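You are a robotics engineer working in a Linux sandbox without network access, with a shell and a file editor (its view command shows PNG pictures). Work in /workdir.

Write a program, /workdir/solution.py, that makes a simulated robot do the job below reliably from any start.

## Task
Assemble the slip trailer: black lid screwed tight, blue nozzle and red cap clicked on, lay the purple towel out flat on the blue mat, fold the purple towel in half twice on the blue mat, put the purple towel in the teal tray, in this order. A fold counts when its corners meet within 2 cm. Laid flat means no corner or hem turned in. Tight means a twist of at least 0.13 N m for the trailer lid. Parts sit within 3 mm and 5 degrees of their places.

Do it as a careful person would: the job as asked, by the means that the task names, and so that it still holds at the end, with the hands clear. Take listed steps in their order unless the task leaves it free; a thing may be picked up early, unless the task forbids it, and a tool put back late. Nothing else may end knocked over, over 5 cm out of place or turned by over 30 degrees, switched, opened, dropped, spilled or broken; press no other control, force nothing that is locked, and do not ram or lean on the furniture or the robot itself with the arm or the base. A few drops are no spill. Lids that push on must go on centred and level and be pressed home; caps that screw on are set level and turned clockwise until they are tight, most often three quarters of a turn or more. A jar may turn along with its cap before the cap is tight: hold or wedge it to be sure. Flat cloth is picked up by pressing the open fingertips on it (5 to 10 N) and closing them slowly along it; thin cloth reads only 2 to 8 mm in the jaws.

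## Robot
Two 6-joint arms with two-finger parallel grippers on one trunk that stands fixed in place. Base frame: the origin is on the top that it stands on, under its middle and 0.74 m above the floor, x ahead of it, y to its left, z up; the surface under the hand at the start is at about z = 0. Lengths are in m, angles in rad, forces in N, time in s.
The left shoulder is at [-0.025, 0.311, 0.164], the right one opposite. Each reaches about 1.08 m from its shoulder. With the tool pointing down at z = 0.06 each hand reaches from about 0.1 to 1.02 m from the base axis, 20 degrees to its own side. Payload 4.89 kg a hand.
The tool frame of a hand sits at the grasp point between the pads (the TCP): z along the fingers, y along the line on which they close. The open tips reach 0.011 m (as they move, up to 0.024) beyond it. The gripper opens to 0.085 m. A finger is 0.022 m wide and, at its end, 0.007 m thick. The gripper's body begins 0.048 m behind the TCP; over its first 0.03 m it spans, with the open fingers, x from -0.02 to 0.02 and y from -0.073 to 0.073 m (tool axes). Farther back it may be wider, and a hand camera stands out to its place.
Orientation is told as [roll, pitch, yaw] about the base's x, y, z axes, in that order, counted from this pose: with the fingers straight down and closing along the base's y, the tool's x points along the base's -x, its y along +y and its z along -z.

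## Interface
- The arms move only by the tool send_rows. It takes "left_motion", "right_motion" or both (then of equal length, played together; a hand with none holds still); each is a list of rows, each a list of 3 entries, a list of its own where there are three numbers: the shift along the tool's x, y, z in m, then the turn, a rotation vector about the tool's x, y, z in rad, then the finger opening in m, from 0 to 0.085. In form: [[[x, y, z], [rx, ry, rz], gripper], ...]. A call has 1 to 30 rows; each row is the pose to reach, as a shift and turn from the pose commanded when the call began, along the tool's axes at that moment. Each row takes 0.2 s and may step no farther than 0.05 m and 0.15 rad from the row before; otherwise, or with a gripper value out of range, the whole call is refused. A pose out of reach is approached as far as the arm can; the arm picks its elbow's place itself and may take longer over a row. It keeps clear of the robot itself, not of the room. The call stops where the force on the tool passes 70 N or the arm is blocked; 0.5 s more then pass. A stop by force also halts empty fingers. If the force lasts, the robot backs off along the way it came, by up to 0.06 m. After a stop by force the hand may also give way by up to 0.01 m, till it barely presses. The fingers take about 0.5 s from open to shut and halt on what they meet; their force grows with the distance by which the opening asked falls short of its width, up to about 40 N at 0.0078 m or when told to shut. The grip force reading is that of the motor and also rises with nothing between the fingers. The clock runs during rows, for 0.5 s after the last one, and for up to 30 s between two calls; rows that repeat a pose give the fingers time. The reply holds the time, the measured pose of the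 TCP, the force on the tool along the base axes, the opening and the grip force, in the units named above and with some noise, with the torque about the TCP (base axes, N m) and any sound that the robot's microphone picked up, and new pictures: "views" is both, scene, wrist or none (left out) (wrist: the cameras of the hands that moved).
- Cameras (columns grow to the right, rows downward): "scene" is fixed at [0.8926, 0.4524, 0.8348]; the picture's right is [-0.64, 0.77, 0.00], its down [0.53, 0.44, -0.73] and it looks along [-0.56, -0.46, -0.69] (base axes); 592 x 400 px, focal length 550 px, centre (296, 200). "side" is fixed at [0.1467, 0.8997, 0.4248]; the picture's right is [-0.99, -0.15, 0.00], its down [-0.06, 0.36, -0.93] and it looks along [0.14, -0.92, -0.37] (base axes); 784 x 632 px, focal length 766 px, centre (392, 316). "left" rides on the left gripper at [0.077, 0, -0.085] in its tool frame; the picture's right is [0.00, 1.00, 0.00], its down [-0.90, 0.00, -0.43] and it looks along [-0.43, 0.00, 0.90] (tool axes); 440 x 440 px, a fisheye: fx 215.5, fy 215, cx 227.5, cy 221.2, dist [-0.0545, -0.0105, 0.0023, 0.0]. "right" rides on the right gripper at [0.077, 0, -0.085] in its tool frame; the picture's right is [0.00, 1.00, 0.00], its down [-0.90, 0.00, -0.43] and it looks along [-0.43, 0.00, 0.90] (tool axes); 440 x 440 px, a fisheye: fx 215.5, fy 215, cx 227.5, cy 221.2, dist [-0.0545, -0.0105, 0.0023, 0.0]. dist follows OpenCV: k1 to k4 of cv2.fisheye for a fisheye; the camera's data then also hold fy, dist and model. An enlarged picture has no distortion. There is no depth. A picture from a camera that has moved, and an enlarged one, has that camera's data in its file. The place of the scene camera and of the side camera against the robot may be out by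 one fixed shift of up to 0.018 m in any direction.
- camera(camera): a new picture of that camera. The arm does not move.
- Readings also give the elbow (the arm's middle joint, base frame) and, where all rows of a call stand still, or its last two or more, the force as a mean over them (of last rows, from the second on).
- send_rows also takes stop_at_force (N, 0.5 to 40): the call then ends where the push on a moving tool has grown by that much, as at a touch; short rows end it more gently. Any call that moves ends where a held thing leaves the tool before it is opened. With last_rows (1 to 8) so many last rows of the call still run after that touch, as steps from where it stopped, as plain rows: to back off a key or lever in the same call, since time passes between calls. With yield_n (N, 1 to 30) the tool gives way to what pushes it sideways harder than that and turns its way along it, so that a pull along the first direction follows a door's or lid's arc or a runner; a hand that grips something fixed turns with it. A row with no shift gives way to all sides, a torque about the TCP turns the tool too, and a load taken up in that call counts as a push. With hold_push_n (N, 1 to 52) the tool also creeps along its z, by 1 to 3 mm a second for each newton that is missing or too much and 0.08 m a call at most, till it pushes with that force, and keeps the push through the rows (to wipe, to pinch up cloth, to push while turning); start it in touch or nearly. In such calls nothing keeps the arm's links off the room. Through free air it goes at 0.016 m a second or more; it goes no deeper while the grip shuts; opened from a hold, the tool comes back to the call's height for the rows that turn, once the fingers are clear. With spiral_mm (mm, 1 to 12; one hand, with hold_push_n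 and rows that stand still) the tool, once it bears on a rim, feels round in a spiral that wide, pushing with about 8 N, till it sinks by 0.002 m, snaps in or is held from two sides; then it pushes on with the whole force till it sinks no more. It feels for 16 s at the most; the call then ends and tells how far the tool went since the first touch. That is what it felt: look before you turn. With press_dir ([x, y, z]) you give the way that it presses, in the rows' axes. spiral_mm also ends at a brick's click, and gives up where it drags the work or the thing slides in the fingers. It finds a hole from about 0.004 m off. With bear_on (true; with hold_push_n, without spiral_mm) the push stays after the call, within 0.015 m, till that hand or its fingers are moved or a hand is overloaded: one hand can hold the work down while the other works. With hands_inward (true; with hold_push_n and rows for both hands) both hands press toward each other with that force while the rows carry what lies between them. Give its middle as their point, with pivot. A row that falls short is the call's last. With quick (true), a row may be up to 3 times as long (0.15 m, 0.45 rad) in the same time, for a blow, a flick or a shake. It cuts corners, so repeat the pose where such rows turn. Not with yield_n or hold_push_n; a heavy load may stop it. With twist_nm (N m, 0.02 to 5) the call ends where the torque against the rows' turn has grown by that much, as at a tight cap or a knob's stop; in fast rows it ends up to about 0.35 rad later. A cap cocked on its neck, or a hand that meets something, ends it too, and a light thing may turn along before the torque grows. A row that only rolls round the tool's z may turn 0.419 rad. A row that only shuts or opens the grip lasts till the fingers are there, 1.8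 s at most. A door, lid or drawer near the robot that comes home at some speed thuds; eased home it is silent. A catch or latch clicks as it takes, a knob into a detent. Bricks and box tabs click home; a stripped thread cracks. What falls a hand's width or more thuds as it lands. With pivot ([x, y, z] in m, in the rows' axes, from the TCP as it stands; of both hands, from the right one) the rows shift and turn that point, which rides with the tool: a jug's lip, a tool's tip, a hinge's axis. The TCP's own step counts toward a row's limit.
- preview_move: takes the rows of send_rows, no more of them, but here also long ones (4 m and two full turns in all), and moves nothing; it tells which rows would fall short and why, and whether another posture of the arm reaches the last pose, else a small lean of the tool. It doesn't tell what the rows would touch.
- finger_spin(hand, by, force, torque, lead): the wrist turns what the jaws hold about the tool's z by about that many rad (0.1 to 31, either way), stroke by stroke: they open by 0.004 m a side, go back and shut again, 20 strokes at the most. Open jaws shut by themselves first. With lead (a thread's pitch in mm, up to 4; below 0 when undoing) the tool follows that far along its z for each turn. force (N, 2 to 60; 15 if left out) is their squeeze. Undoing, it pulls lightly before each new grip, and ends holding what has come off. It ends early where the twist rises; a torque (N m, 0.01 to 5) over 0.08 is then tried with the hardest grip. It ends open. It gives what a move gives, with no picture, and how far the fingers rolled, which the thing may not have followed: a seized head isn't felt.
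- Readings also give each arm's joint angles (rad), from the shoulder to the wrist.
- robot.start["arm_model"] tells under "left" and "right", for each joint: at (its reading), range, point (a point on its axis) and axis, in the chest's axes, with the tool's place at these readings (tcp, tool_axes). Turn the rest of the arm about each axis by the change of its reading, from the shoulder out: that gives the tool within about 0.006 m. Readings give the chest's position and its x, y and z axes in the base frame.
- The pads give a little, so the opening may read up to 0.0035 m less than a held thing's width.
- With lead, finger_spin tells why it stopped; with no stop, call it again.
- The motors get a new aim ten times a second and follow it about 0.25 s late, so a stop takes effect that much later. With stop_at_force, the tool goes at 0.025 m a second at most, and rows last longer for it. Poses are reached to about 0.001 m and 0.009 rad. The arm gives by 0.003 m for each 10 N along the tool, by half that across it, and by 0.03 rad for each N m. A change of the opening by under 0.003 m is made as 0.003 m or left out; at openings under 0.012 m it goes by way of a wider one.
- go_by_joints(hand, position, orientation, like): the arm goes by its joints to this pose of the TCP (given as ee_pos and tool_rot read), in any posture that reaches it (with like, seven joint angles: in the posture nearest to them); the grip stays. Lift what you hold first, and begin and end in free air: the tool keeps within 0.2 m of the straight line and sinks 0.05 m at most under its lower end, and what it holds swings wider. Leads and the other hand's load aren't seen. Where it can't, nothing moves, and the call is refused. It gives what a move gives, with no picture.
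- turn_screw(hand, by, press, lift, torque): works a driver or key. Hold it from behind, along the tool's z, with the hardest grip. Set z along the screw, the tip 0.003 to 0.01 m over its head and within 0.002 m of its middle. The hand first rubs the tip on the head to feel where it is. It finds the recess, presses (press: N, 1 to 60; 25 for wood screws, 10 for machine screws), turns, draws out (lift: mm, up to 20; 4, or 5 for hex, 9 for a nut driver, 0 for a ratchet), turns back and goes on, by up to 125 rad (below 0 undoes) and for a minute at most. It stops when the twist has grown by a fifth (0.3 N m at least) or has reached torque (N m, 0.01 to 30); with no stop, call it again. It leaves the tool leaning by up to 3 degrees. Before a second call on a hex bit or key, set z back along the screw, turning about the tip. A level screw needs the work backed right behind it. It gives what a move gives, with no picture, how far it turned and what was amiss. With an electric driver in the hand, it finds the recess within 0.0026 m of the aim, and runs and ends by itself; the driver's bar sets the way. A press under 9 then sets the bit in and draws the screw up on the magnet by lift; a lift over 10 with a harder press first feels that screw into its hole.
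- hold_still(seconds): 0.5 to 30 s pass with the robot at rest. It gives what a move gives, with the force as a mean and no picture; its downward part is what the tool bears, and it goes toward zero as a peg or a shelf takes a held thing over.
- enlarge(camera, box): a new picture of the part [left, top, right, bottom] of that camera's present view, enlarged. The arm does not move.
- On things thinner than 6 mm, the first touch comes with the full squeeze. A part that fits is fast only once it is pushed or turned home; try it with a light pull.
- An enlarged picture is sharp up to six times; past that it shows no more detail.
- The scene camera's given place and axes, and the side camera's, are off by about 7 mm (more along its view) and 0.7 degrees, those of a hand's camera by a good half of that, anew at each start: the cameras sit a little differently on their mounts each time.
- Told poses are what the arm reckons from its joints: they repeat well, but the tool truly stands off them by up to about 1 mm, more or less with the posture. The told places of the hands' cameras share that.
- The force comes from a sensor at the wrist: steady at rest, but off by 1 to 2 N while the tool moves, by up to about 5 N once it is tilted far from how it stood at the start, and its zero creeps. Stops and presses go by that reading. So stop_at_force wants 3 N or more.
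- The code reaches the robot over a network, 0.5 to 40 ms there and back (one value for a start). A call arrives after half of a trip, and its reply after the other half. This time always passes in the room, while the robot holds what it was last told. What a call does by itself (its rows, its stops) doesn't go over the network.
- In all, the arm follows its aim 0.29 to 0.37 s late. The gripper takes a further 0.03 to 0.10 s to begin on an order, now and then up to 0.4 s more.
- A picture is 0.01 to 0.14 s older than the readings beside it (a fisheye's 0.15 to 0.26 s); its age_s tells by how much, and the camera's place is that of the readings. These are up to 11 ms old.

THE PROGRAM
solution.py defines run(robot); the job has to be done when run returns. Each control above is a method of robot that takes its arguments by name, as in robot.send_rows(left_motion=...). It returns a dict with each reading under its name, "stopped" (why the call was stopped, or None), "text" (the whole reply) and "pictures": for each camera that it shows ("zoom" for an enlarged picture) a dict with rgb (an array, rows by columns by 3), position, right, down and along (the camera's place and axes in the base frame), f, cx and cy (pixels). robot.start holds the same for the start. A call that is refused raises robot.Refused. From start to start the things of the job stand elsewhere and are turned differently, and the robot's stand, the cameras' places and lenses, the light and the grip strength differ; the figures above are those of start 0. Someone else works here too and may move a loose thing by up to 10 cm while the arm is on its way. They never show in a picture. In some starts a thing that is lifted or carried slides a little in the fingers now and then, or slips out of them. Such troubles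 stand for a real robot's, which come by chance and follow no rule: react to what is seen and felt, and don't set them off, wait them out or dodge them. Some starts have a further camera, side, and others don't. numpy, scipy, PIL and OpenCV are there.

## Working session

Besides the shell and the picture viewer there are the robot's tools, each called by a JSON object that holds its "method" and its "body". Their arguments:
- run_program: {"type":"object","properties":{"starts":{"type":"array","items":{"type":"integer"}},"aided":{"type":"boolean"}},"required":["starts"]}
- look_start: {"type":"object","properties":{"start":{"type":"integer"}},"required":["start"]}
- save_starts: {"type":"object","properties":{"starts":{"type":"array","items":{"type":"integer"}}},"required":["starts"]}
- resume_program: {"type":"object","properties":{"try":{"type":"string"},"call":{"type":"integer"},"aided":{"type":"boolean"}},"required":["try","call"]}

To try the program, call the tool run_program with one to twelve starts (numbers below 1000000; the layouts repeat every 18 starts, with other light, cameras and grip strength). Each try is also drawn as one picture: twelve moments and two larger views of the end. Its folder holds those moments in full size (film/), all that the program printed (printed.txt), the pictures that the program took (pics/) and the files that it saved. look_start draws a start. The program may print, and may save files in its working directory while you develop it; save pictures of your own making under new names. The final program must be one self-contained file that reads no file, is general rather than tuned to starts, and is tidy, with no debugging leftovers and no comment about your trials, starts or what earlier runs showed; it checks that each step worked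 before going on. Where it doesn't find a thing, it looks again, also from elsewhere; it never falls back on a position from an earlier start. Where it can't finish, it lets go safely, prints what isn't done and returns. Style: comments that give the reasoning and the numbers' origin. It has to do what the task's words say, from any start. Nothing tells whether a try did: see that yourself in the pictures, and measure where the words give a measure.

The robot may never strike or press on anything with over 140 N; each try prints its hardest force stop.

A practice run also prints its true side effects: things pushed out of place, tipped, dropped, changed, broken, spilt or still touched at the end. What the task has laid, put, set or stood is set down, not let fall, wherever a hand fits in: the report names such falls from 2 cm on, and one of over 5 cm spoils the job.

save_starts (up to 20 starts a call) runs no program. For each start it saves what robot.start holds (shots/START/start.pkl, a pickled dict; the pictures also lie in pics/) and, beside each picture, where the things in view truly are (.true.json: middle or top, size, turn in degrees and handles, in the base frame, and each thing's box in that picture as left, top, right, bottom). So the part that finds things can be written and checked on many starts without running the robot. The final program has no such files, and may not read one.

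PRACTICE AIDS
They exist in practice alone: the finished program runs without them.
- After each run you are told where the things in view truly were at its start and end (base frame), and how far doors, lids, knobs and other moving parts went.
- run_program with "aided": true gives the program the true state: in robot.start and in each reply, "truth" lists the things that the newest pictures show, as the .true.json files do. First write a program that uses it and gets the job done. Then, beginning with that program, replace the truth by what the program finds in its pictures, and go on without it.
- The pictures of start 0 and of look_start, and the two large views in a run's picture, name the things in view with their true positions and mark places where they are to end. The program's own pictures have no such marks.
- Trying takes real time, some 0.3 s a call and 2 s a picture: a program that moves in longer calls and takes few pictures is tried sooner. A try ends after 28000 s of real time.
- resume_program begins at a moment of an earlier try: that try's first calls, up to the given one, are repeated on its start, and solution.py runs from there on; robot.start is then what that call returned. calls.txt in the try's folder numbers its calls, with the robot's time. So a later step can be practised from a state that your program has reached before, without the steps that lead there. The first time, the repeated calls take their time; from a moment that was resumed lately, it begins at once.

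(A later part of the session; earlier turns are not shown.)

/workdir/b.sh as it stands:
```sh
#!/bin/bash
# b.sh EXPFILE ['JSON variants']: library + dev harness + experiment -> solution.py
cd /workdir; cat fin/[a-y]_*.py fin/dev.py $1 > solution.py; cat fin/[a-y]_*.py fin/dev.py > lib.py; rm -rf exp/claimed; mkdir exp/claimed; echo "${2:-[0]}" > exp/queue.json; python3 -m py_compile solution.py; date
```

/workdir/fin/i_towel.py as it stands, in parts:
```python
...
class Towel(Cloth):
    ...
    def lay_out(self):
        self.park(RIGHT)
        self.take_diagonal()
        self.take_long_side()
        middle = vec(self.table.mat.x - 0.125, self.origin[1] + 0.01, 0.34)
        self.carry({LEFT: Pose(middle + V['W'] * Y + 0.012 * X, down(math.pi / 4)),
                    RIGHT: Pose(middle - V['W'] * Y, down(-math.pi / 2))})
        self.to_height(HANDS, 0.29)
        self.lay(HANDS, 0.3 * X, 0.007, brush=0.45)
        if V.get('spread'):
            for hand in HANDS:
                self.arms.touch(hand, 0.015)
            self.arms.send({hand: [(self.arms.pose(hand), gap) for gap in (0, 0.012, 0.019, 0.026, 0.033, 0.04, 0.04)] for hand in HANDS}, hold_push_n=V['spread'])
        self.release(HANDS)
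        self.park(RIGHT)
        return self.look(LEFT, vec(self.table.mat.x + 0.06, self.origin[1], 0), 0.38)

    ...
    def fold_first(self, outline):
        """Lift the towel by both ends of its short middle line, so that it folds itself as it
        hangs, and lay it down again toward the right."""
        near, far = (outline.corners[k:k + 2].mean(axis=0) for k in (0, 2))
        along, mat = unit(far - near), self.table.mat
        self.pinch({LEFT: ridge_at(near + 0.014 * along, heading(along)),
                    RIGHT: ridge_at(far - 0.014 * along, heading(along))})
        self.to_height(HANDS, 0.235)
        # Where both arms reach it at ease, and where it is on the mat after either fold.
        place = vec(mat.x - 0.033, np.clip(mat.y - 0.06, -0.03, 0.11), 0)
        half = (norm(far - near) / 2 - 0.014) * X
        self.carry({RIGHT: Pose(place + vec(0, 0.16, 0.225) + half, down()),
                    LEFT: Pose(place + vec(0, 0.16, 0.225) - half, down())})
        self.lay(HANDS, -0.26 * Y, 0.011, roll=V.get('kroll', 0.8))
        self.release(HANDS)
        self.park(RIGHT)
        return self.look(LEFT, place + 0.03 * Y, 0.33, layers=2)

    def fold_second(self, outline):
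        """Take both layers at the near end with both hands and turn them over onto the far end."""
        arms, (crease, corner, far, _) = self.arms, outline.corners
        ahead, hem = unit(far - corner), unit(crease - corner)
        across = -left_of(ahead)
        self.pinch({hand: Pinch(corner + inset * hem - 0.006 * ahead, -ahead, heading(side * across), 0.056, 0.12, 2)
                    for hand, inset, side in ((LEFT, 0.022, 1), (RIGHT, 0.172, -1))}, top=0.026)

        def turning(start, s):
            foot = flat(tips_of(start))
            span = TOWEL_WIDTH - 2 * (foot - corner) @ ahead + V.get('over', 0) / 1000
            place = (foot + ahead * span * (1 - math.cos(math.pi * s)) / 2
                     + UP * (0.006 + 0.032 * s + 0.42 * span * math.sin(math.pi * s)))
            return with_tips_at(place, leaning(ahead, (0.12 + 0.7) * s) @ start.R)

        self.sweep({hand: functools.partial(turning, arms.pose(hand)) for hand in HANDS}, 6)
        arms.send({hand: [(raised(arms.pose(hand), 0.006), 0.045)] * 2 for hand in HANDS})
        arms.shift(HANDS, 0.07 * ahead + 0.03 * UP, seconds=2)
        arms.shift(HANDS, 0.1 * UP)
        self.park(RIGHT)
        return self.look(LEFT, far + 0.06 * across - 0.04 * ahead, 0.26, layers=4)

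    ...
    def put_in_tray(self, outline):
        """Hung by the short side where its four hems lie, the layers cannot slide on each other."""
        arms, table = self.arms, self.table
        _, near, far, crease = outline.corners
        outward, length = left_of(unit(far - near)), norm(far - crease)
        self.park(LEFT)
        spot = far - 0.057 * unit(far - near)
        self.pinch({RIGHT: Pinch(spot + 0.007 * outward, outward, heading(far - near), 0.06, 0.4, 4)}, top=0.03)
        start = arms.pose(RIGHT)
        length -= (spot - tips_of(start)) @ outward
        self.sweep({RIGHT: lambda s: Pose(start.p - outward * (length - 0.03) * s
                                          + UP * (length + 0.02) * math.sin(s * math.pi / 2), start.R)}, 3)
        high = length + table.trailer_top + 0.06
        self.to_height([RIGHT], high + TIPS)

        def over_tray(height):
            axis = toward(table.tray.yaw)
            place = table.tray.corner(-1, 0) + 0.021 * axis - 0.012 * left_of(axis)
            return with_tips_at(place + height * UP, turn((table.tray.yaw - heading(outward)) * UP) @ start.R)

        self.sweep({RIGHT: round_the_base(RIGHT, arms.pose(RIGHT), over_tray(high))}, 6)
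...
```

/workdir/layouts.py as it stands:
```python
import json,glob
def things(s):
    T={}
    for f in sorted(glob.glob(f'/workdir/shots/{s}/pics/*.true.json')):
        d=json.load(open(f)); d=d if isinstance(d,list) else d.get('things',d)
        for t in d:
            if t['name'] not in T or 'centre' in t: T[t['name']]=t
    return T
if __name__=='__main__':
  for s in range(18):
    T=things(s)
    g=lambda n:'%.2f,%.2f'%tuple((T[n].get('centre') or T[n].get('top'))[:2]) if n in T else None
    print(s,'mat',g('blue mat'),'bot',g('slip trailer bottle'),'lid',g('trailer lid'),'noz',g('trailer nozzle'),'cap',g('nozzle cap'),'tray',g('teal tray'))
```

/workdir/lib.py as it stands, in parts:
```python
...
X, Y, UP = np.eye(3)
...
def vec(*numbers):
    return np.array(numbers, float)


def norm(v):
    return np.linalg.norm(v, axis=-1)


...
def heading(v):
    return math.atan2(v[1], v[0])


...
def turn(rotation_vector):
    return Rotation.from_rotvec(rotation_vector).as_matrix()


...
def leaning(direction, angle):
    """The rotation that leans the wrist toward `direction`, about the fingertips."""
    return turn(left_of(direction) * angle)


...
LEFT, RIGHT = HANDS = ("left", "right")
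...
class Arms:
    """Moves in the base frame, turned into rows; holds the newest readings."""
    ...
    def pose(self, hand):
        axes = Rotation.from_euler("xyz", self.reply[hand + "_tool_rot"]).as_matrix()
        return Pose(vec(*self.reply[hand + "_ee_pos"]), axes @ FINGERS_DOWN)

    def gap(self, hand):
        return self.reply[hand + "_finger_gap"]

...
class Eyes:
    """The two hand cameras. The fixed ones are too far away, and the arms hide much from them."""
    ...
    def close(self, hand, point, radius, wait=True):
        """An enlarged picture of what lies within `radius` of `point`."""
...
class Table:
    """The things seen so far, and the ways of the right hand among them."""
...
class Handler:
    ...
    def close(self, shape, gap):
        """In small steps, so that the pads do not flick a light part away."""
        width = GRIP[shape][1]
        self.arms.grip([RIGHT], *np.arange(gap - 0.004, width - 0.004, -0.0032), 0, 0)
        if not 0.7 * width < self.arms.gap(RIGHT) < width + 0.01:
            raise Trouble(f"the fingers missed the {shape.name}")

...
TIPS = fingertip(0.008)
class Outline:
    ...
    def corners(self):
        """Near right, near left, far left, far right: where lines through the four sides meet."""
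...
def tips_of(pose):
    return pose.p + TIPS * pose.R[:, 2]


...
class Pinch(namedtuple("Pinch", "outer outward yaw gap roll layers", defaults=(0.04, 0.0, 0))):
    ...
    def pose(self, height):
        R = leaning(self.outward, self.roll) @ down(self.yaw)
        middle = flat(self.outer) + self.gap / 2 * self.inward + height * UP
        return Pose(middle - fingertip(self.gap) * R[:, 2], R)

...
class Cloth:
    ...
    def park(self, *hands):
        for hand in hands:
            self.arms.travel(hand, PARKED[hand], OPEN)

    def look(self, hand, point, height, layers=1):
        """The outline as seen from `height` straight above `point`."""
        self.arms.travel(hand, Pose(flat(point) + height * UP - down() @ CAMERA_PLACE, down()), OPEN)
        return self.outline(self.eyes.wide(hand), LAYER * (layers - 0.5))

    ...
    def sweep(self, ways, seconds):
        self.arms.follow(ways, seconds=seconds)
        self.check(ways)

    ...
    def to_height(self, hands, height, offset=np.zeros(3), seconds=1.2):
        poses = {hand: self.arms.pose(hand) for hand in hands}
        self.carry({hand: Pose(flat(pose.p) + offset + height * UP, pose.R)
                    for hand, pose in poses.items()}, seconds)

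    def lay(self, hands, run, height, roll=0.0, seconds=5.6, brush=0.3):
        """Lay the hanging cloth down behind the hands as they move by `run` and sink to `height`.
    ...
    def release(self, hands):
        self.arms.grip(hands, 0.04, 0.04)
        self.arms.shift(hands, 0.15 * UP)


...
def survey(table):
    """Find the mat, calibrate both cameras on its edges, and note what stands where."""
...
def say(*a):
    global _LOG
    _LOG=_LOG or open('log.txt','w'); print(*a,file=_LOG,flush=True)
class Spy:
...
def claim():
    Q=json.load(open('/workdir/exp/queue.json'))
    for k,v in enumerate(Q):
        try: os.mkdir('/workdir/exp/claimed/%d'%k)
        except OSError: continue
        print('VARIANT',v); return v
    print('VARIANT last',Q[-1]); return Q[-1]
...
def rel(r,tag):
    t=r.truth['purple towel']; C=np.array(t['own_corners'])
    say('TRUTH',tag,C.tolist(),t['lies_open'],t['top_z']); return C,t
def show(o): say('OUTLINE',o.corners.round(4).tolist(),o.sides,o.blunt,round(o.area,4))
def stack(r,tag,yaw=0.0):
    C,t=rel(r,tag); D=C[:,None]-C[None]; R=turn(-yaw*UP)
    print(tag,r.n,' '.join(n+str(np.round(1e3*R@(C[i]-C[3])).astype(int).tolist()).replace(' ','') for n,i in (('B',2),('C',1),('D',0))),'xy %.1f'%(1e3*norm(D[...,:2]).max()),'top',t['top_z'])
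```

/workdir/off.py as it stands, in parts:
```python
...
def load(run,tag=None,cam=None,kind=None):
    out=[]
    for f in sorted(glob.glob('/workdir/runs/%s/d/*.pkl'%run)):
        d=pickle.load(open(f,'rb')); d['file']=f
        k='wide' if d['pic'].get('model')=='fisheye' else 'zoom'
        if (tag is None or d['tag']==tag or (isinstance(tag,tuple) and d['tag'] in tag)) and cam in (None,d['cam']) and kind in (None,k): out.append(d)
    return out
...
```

```bash
cd /workdir && cat fin/g_trailer.py; cat off.py lg.sh
```

```text
# ---------------------------------------------------------------------------------------------
# Assembling the slip trailer
# ---------------------------------------------------------------------------------------------

# Heights of each part's open end over the table: level with the top of what it goes onto, and home.
MEETS = {LID: 0.084, NOZZLE: 0.095, CAP: 0.120}
HOME = {LID: 0.070, NOZZLE: 0.086, CAP: 0.104}
ON_THREAD = 0.075  # the lid when it rests on the thread, 10.4 rad from tight at a pitch of 3 mm
STROKE = 5.7  # of the wrist, within its range
HELD_STROKE = 1.1  # beside the left hand, where the two stay 10 mm apart
HOLD_LEAN = 0.9  # of the left hand: its body is then under the right one's, its camera off the table
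TIGHT = 0.2  # N m: the 0.13 asked for, and a margin for the reading's noise
LID_PUSH, SNAP_PUSH = 12, 17  # N. A weak grip of 24 N lets a part slide from about 18 N on.


def upright_at(point, roll):
    """The upright tool at this point, with the last joint at this angle."""
    joints = arm_joints(RIGHT, Pose(point, down()))
    return Pose(point, down(0.0 if joints is None else joints[5] - roll))


class Assembly(Handler):
    def __init__(self, table):
        super().__init__(table)
        self.lid_on = False
        self.tried = None  # the part last pushed on, which a failed try may have left there

    # -- the bottle --

    def find_bottle(self):
        """The bottle's axis to a few tenths of a millimetre, from straight above its dark mouth or
        its lid: seen from there, an error in height makes none in place."""
        table = self.table
        shape, floor = (LID, HOME[LID]) if self.lid_on else (MOUTH, 0.0)
        for point in table.places(BOTTLE):
            for _ in range(4):
                table.look_down(point, table.trailer_top + 0.055)
                view = self.eyes.close(RIGHT, point + 0.08 * UP, 0.04)
                fits = [fit_outline(view, pixels, lambda x, y: shape.standing(x, y, floor), box[:2], (0.001,) * 2)
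                        for pixels, box in outlines(view, shape, table.mat, 0.08)]
                part, miss = min(fits, key=lambda fit: fit[1], default=(None, 1))
                say('bottle', part and part.base, miss, 'nadir', view.position)
                seen = [flat(part.base)] if miss < 0.0012 else table.sightings(self.eyes.wide(RIGHT), BOTTLE)
                if not seen:
                    break
                last, point = point, min(seen, key=lambda place: norm(place - point))
                table.parts[BOTTLE] = BOTTLE.standing(*point[:2])
                if miss < 0.0012 and norm(point - last) < 0.006:
                    return point
        raise Trouble("the bottle is nowhere to be seen")

    def workable(self, point, margin=0.004):
        """Whether the upright hand can turn all round over a bottle at this point."""
        obstacles = self.table.obstacles(BOTTLE)
        return all(self.table.room(upright_at(point + 0.093 * UP, roll), 0.05, obstacles) > margin
                   for roll in np.linspace(-STROKE / 2, STROKE / 2, 20))

    def shift_bottle(self, suits):
        """Move the bottle to the nearest place that suits. It skims the table, so that it would
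        stay on its foot if it slipped."""
        table, arms = self.table, self.arms
        start = self.find_bottle()
        self.pick_anyhow(table.parts[BOTTLE])
        grip, obstacles = arms.pose(RIGHT), table.obstacles()
        for distance, yaw in itertools.product(np.arange(0.0, 0.3, 0.01), YAWS):
            way = np.linspace(0, distance, 8)[:, None] * toward(yaw)
            beside = norm((start + way)[:, None, :2] - obstacles[:, :2]) - obstacles[:, 2] - BOTTLE.radius
            if (beside.min() > min(0.008, beside[0].min() - 1e-6) and suits(start + way[-1])
                    and all(table.room(Pose(grip.p + step, grip.R), 0.05, obstacles) > 0 for step in way)):
                table.parts[BOTTLE] = BOTTLE.standing(*(start + way[-1])[:2])
                arms.shift([RIGHT], 0.006 * UP)
                arms.shift([RIGHT], way[-1], seconds=1 + 10 * distance)
                arms.touch(RIGHT, 0.012, step=0.002)
                self.let_go()
                return self.withdraw()
        raise Trouble("there is no free place for the bottle")

    # -- putting the parts on --

    def bring_over(self, shape):
        """Take the part and hold it 10 mm above its place."""
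        arms = self.arms
        self.take_upright(shape)
        axis = self.find_bottle()
        if not self.workable(axis):
            raise Trouble("the bottle stands where the hand has no room")
        roll = np.clip(arm_joints(RIGHT, arms.pose(RIGHT))[5], -2.4, 2.4)
        R = upright_at(axis + 0.1 * UP, -STROKE / 2 if shape is LID else roll).R
        hover = Pose(axis + INJECT.get(shape.name, 0 * X) + (MEETS[shape] + 0.01) * UP - R @ self.in_hand(), R)
        arms.travel(RIGHT, hover, height=arms.pose(RIGHT).p[2])
        arms.settle(RIGHT, hover, 0.0003)

    def in_hand(self):
        """The held part's open end in the tool frame. The pads centre it along their own line."""
        part, grip = self.held
        return grip.R.T @ (part.base - grip.p) * vec(1, 0, 1)

    def height(self):
        """Of the held part's open end, unless it has slid in the fingers."""
        pose = self.arms.pose(RIGHT)
        return (pose.p + pose.R @ self.in_hand())[2]

    def sink_to(self, height, force):
        return self.arms.touch(RIGHT, self.height() - height, force, step=0.002 if force < 10 else 0.001)

    def feel_round(self):
        """Let a part that bears on a rim find its way in; tell how far it sank."""
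        before = self.height()
        self.arms.send({RIGHT: [(self.arms.pose(RIGHT), 0)] * 2}, hold_push_n=8, spiral_mm=5)
        self.unload()
        return before - self.height()

    def roll_to(self, angle, **options):
        return self.arms.roll(RIGHT, angle - arm_joints(RIGHT, self.arms.pose(RIGHT))[5], **options)

    def start_lid(self):
        """Set the lid on the neck. Where it goes straight on, give it the first stroke too."""
        self.bring_over(LID)
        if not self.sink_to(ON_THREAD - 0.006, 4):
            raise Trouble("the lid did not meet the bottle's neck")
        say('LID touch', self.height())
        if self.height() > (MEETS[LID] + ON_THREAD) / 2 and self.feel_round() > 0.005:
            # It is on the neck, but may sit off the tool's axis. Turning would drag the bottle.
            self.lid_on = True
            self.let_go()
            return self.withdraw()
        before = self.height()
        stopped = self.roll_to(STROKE / 2, step=0.25, hold_push_n=LID_PUSH, twist_nm=TIGHT)
        say('LID sank', before - self.height(), stopped)
        # On the thread a stroke draws it down by 2.7 mm; on the rim, or cocked, it stays up.
        if stopped or before - self.height() < 0.0014:
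            self.roll_to(-STROKE / 2, step=0.25, hold_push_n=5)
            self.unload()
            raise Trouble("the lid did not take the thread")
        self.lid_on = True

    def new_grip(self, roll):
        """Open, turn the wrist to this angle, and take hold of the lid again."""
        held = self.held
        self.let_go()
        self.roll_to(roll)
        self.close(LID, self.arms.opening[RIGHT] - 0.006)
        self.held = held

    def bottle_grips(self, lid_grip):
        """Poses in which the left hand can hold the bottle's body, each with the angle of the right
        wrist at which the two hands stand side by side, their cameras out of the way."""
        table, axis, options = self.table, flat(lid_grip), []
        obstacles = table.obstacles(BOTTLE)
        for aside in np.arange(-1.4, 1.41, 0.1):
            side = heading(SHOULDER * MIRROR[LEFT] - axis) + aside
            R = leaning(toward(side), HOLD_LEAN) @ down(side + math.pi)
            grip = backed(Pose(axis + 0.04 * UP, R), 0.008)
            room = min(table.room(backed(grip, by), OPEN, obstacles, LEFT) for by in (0, 0.05, 0.12))
            roll = arm_joints(RIGHT, Pose(lid_grip, down(side)))[5]
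            if room > 0.003 and abs(roll) + HELD_STROKE / 2 < ROLL_RANGE:
                options.append((abs(aside) - 50 * min(room, 0.02), (grip, roll)))
        return best_first(options)

    def tighten(self):
        """On the table the bottle turns along from about 0.05 N m on, so the left hand holds it."""
        arms = self.arms
        options = self.bottle_grips(arms.pose(RIGHT).p)
        for grip, roll in options[:6]:
            self.new_grip(roll - HELD_STROKE / 2)
            if arms.reaches(LEFT, backed(grip, 0.12)):
                break
        else:
            raise Trouble("the left hand cannot get at the bottle")
        arms.travel(LEFT, backed(grip, 0.12), OPEN)
        try:
            arms.move({LEFT: grip}, seconds=2.0)
            arms.settle(LEFT, grip, 0.001)
            arms.grip([LEFT], 0.07, 0.062, 0.056, 0.052, 0.048, 0.045, 0.045)
            if arms.gap(LEFT) < 0.048:
                raise Trouble("the left hand missed the bottle")
            for _ in range(12):  # enough for the whole thread, had the bottle turned along
                stopped = self.roll_to(roll + HELD_STROKE / 2, step=0.05, twist_nm=TIGHT)
                say('LID twist', arms.reply["right_torque"], arms.reply["left_torque"], stopped)
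                if stopped and "torque" in stopped:
                    return self.let_go()
                self.new_grip(roll - HELD_STROKE / 2)
            raise Trouble("the lid did not come tight")
        finally:
            arms.grip([LEFT], 0.056, 0.07, OPEN, OPEN)
            arms.move({LEFT: backed(arms.pose(LEFT), 0.12)}, seconds=1.5)
            arms.travel(LEFT, PARKED[LEFT])

    def screw_lid(self):
        if not self.lid_on:
            self.start_lid()
        self.table.trailer_top = ON_THREAD + LID.length
        if not self.held:
            lid = LID.standing(*self.find_bottle()[:2], ON_THREAD)
            self.pick(lid, [upright_at(upright_grip(lid, 0).p, -STROKE / 2)])
            self.roll_to(STROKE / 2, step=0.25, hold_push_n=LID_PUSH, twist_nm=TIGHT)
        self.new_grip(-STROKE / 2)
        self.roll_to(STROKE / 2, step=0.25, hold_push_n=LID_PUSH, twist_nm=TIGHT)
        say('LID down', self.height())
        self.tighten()

    def sits(self, shape, axis):
        """Whether the right camera, as it stands, shows the part on the trailer."""
        part = shape.standing(*axis[:2], HOME[shape])
        view = self.eyes.close(RIGHT, part.centre, 0.035)
        rings = part.rings()[:2]
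        inside = (rings + rings.mean(axis=(0, 1))) / 2
        share = sample(shape.colour(view, self.table.mat), view.project(inside)).mean()
        say('sits', shape.name, share)
        return share > 0.4

    def push_on(self, shape):
        """Push the held part on. It snaps home at about 12 N."""
        arms = self.arms
        snaps = arms.snaps
        for _ in range(3):
            if not self.sink_to(HOME[shape] - 0.004, 4):
                raise Trouble(f"the {shape.name} did not meet the trailer")
            say('PRESS touch', self.height())
            self.sink_to(HOME[shape] - 0.004 - SNAP_PUSH * COMPLIANCE, SNAP_PUSH)
            say('PRESS end', self.height(), arms.snaps - snaps)
            if arms.snaps > snaps or self.height() < MEETS[shape] - 0.006:
                break
            self.feel_round()
        else:
            raise Trouble(f"the {shape.name} does not find its seat")
        self.let_go()
        return arms.snaps > snaps

    def press_on(self, shape, axis):
        """A weak grip lets the part slide before it snaps; a fingertip on its top cannot slide."""
        arms = self.arms
        snaps = arms.snaps
        top = upright_at(axis + (HOME[shape] + shape.length + fingertip(0)) * UP, 0.0)
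        hover = self.table.go([Pose(top.p + 0.025 * UP + 0.0035 * top.R[:, 1], top.R)], 0.0)
        arms.settle(RIGHT, hover)
        arms.touch(RIGHT, 0.028, step=0.002)
        arms.touch(RIGHT, 0.02, force=30, step=0.001)
        self.unload()
        return arms.snaps > snaps

    def click_on(self, shape):
        """Tell whether it was heard to snap."""
        if self.tried is shape:
            axis = self.find_bottle()
            if self.sits(shape, axis):
                return self.press_on(shape, axis)
        self.bring_over(shape)
        self.tried = shape
        return self.push_on(shape)

    def add(self, shape):
        table = self.table
        if BOTTLE in table.parts and not self.workable(table.parts[BOTTLE].base):
            self.shift_bottle(lambda place: self.workable(place, 0.012))
        if shape is LID:
            self.screw_lid()
        elif not self.click_on(shape):
            raise Trouble(f"the {shape.name} did not click")
        # Pressing pushes the bottle a few millimetres along; it now stands under the hand.
        axis = flat(self.arms.pose(RIGHT).p)
        table.parts[BOTTLE], table.trailer_top = BOTTLE.standing(*axis[:2]), HOME[shape] + shape.length
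        self.withdraw()
        if shape is not LID and not self.sits(shape, axis):
            raise Trouble(f"the {shape.name} did not stay on")


# offline helpers
import sys,glob,pickle
sys.path.insert(0,'/workdir')
from lib import *
def load(run,tag=None,cam=None,kind=None):
    out=[]
    for f in sorted(glob.glob('/workdir/runs/%s/d/*.pkl'%run)):
        d=pickle.load(open(f,'rb')); d['file']=f
        k='wide' if d['pic'].get('model')=='fisheye' else 'zoom'
        if (tag is None or d['tag']==tag or (isinstance(tag,tuple) and d['tag'] in tag)) and cam in (None,d['cam']) and kind in (None,k): out.append(d)
    return out
def sheet(ims,cols,size,out='/workdir/v/m.png'):
    ims=[cv2.resize(np.ascontiguousarray(i if i.ndim==3 else np.dstack([i]*3)).astype(np.uint8),(size,int(size*i.shape[0]/i.shape[1])),interpolation=cv2.INTER_AREA) for i in ims]
    h=max(i.shape[0] for i in ims); W=np.zeros((h*((len(ims)+cols-1)//cols),size*cols,3),np.uint8)
    for k,i in enumerate(ims): W[k//cols*h:k//cols*h+i.shape[0],k%cols*size:(k%cols+1)*size]=i
    cv2.imwrite(out,W[...,::-1])
RUNS=['040_start%d'%s for s in (0,4,6,15,19,21,29,32)]
from layouts import things
def world(s):
    class R: start=pickle.load(open('/workdir/shots/%d/start.pkl'%s,'rb'))
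    tr=things(s); g=lambda n: vec(*(tr[n].get('centre') or tr[n]['top']))
    T=Table(Arms(R),None); m=g('blue mat') if 'blue mat' in tr else g('purple towel')+vec(.12,-.047,0)
    T.mat=Rectangle(m[0],m[1],0,.48,.55); T.tray=Rectangle(*g('teal tray')[:2],math.radians(tr['teal tray']['yaw']),.29,.23)
    return T,g
import re as _re
def mounts(run):
    l=[l for l in open('/workdir/runs/%s/log.txt'%run) if l.startswith('SURVEY')][0]
    return {h:np.array([float(x) for x in _re.search(r"'%s': array\(\[([^\]]*)\]"%h,l).group(1).split(',')]) for h in HANDS}
def pic(run,n): return pickle.load(open('/workdir/runs/%s/d/%03d.pkl'%(run,n),'rb'))
def view(run,n):
    d=pic(run,n); return View(d['pic'],mounts(run)[d['cam']])
#!/bin/bash
# lg.sh RUN FROM TO : compact log lines for calls FROM..TO
awk -v a=$2 -v b=$3 '{ if ($1 ~ /^[0-9]+$/) n=$1; if (n>=a && n<=b && $2!="preview") print }' /workdir/runs/$1/log.txt | sed -e 's/; the commanded pose.*//' -e 's/stopped in row/row/' -e 's/(right hand): //' -e "s/'//g" -e 's/, /,/g' -e 's/0\./\./g' | cut -c1-${4:-190}
```

```bash
cd /workdir && for s in 11 6 15 8 12 13; do echo == $s; cat runs/045_start$s/printed.txt | cut -c1-220 | head -8; done; python3 - <<'E'
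from off import *
d=load('045_start11','f2')[-1]
print(d['truth']['purple towel'])
E
```

```text
== 11
VARIANT {'W': 0.184}
FLAT 79 396 387 274 257 diag 481 465 0.98 0.015 far x 0.20996259113643884
F1 103 [13.  5.  7.] [11.  7.  5.]
F2 123 ref 3 [0.513 0.142 0.003] [(0, -7, 2, 23), (1, 10, 7, 14), (2, 12, 5, 7)] xy 19.2 top 0.031
TRAY 146 ref 3 [ 0.575 -0.443  0.007] [(0, -2, 2, 28), (1, 6, -11, 14), (2, 5, -10, 7)] xy 15.3 top 0.04
299.7
== 6
VARIANT {'W': 0.184}
FLAT 79 396 388 275 256 diag 483 464 0.97 0.016 far x 0.20863829145692764
F1 103 [13.  1.  7.] [13.  8.  5.]
F2 124 ref 3 [0.51  0.055 0.003] [(0, 1, -8, 22), (1, 16, -2, 15), (2, 13, 3, 6)] xy 16.3 top 0.034
TRAY 147 ref 3 [ 0.424 -0.519  0.007] [(0, -3, -9, 27), (1, 6, -18, 18), (2, 7, -11, 5)] xy 19.0 top 0.043
301.2
== 15
VARIANT {'W': 0.184, 'spread': 6}
FLAT 81 395 384 264 273 diag 479 467 0.98 0.012 far x 0.239286904695785
F1 104 [11.  0.  6.] [16.  7. 16.]
F2 124 ref 3 [0.463 0.191 0.003] [(0, -1, -8, 24), (1, 14, -2, 10), (2, 12, 0, 5)] xy 16.2 top 0.032
TRAY 147 ref 3 [ 0.428 -0.378  0.007] [(0, -14, -7, 20), (1, -8, -20, 7), (2, -4, -16, 3)] xy 21.5 top 0.041
288.8
== 8
VARIANT last {'W': 0.184, 'spread': 6}
FLAT 82 397 386 267 269 diag 484 466 1.0 0.013 far x 0.21458829310335764
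F1 105 [5. 4. 9.] [9. 5. 6.]
F2 125 ref 3 [0.516 0.191 0.003] [(0, -12, 3, 24), (1, 7, 7, 14), (2, 6, 5, 8)] xy 19.4 top 0.036
TRAY 148 ref 2 [ 0.566 -0.44   0.007] [(0, 18, 20, 17), (1, 11, 1, 3), (3, 18, 189, 0)] xy 189.9 top 0.054
314.7
== 12
VARIANT last {'W': 0.184, 'spread': 6}
FLAT 83 252 312 242 274 diag 374 106 0.36 0.298 far x 0.24843331059309676
^^^^^^^^
                RIGHT: ridge_at(far - 0.014 * along, heading(along))})
                ^^^^^^^^^^^^^^^^^^^^^^^^^^^^^^^^^^^^^^^^^^^^^^^^^^^^^^
  File "solution.py", line 1467, in pinch
    arms.travel(hand, pinch.pose(0.08 + top), pinch.gap)
    ~~~~~~~~~~~^^^^^^^^^^^^^^^^^^^^^^^^^^^^^^^^^^^^^^^^^
== 13
VARIANT {'W': 0.184}
 X, 0.007, brush=0.45)
    ~~~~~~~~^^^^^^^^^^^^^^^^^^^^^^^^^^^^^^^^^^^
  File "solution.py", line 1520, in lay
    self.sweep({hand: functools.partial(laying, start) for hand, start in starts.items()}, seconds)
    ~~~~~~~~~~^^^^^^^^^^^^^^^^^^^^^^^^^^^^^^^^^^^^^^^^^^^^^^^^^^^^^^^^^^^^^^^^^^^^^^^^^^^^^^^^^^^^^
  File "solution.py", line 1485, in sweep
    self.arms.follow(ways, seconds=seconds)
{'name': 'purple towel', 'centre': [0.455, 0.051, 0.012], 'corners': [[0.521, -0.052, 0.01], [0.525, 0.147, 0.01], [0.376, 0.143, 0.004], [0.39, -0.05, 0.013]], 'top_z': 0.031, 'own_corners': [[0.506, 0.144, 0.026], [0.523, 0.149, 0.017], [0.525, 0.147, 0.01], [0.513, 0.142, 0.003]], 'lies_open': 0.27}
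```

```bash
cd /workdir && python3 - <<'E'
import re
p='fin/i_towel.py'; s=open(p).read()
s=s.replace("V['W']","0.176")
a=s.index("        if V.get('spread'):"); b=s.index("        self.release(HANDS)\n        self.park(RIGHT)\n        return self.look(LEFT, vec(self.table.mat.x + 0.06")
s=s[:a]+s[b:]
s=s.replace("""        self.lay(HANDS, -0.26 * Y, 0.011, roll=V.get('kroll', 0.8))
""","""        self.lay(HANDS, -0.26 * Y, 0.011, roll=V.get('kroll', 0.8))
        if V.get('drag'):
            self.to_height(HANDS, 0.011 + TIPS, V['drag'] * X)
""")
s=s.replace("place + vec(0, 0.16, 0.225)","place + vec(-V.get('drag', 0), 0.16, 0.225)")
s=s.replace("heading(far - near), 0.06, 0.4, 4)}, top=0.03)","heading(far - near), V.get('g', 0.06), V.get('roll', 0.4), 4)}, top=0.03)")
s=s.replace("turn((table.tray.yaw - heading(outward)) * UP) @ start.R)","turn((table.tray.yaw - heading(outward)) * UP) @ leaning(outward, 0.4 - V.get('roll', 0.4)) @ start.R)")
s=s.replace("""        high = length + table""","""        say('LIFTED', arms.gap(RIGHT))
        high = length + table""")
s=s.replace("""        self.sweep({hand: functools.partial(turning, arms.pose(hand)) for hand in HANDS}, 6)
""","""        say('FLIP', [(tips_of(arms.pose(hand)) - corner) @ ahead for hand in HANDS], ahead)
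        self.sweep({hand: functools.partial(turning, arms.pose(hand)) for hand in HANDS}, 6)
""")
open(p,'w').write(s)
E
cat > exp/f4.py <<'E'
V={}
def run(robot):
    r=Spy(robot); a=Arms(r); e=Eyes(a); T=Table(a,e); W=Towel(T); V.update(claim())
    try:
        survey(T); say('SURVEY',T.mat,T.tray,{s.name:p.centre for s,p in T.parts.items()},e.mount); T.trailer_top=0.124
        r.tag='flat'; o=W.lay_out(); show(o); C,t=rel(r,'flat'); d=lambda i,j:round(1e3*norm(C[i]-C[j]))
        print('FLAT',r.n,d(0,1),d(3,2),d(1,2),d(0,3),'diag',d(0,2),d(1,3),t['lies_open'],t['top_z'])
        r.tag='f1'; o=W.fold_first(o); show(o); C,t=rel(r,'f1'); print('F1',r.n,1e3*(C[2]-C[3]),1e3*(C[1]-C[0]))
        for c in o.corners[1:3]: e.close(LEFT,c,0.05,wait=False)
        r.tag='f2'; o=W.fold_second(o); show(o); stack(r,'F2')
        e.close(LEFT,o.centre,0.15,wait=False); e.close(LEFT,o.corners[2],0.05,wait=False)
        r.tag='tray'; o=W.put_in_tray(o); show(o); stack(r,'TRAY',T.tray.yaw-math.pi/2)
        e.close(RIGHT,o.centre,0.15,wait=False); e.close(RIGHT,o.corners[3],0.05,wait=False); print(a.reply['time'])
    except Exception: print(traceback.format_exc()[-400:])
E
./b.sh exp/f4.py '[{"g":0.06,"roll":0.4},{"g":0.072,"roll":0.4,"drag":0.04},{"g":0.06,"roll":0.55,"drag":0.04},{"g":0.072,"roll":0.55},{"g":0.072,"roll":0.4},{"g":0.06,"roll":0.55},{"g":0.072,"roll":0.55,"drag":0.04},{"g":0.06,"roll":0.4,"drag":0.04},{"g":0.072,"roll":0.4},{"g":0.072,"roll":0.55}]'
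```

```text
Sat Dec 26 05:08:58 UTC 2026
```

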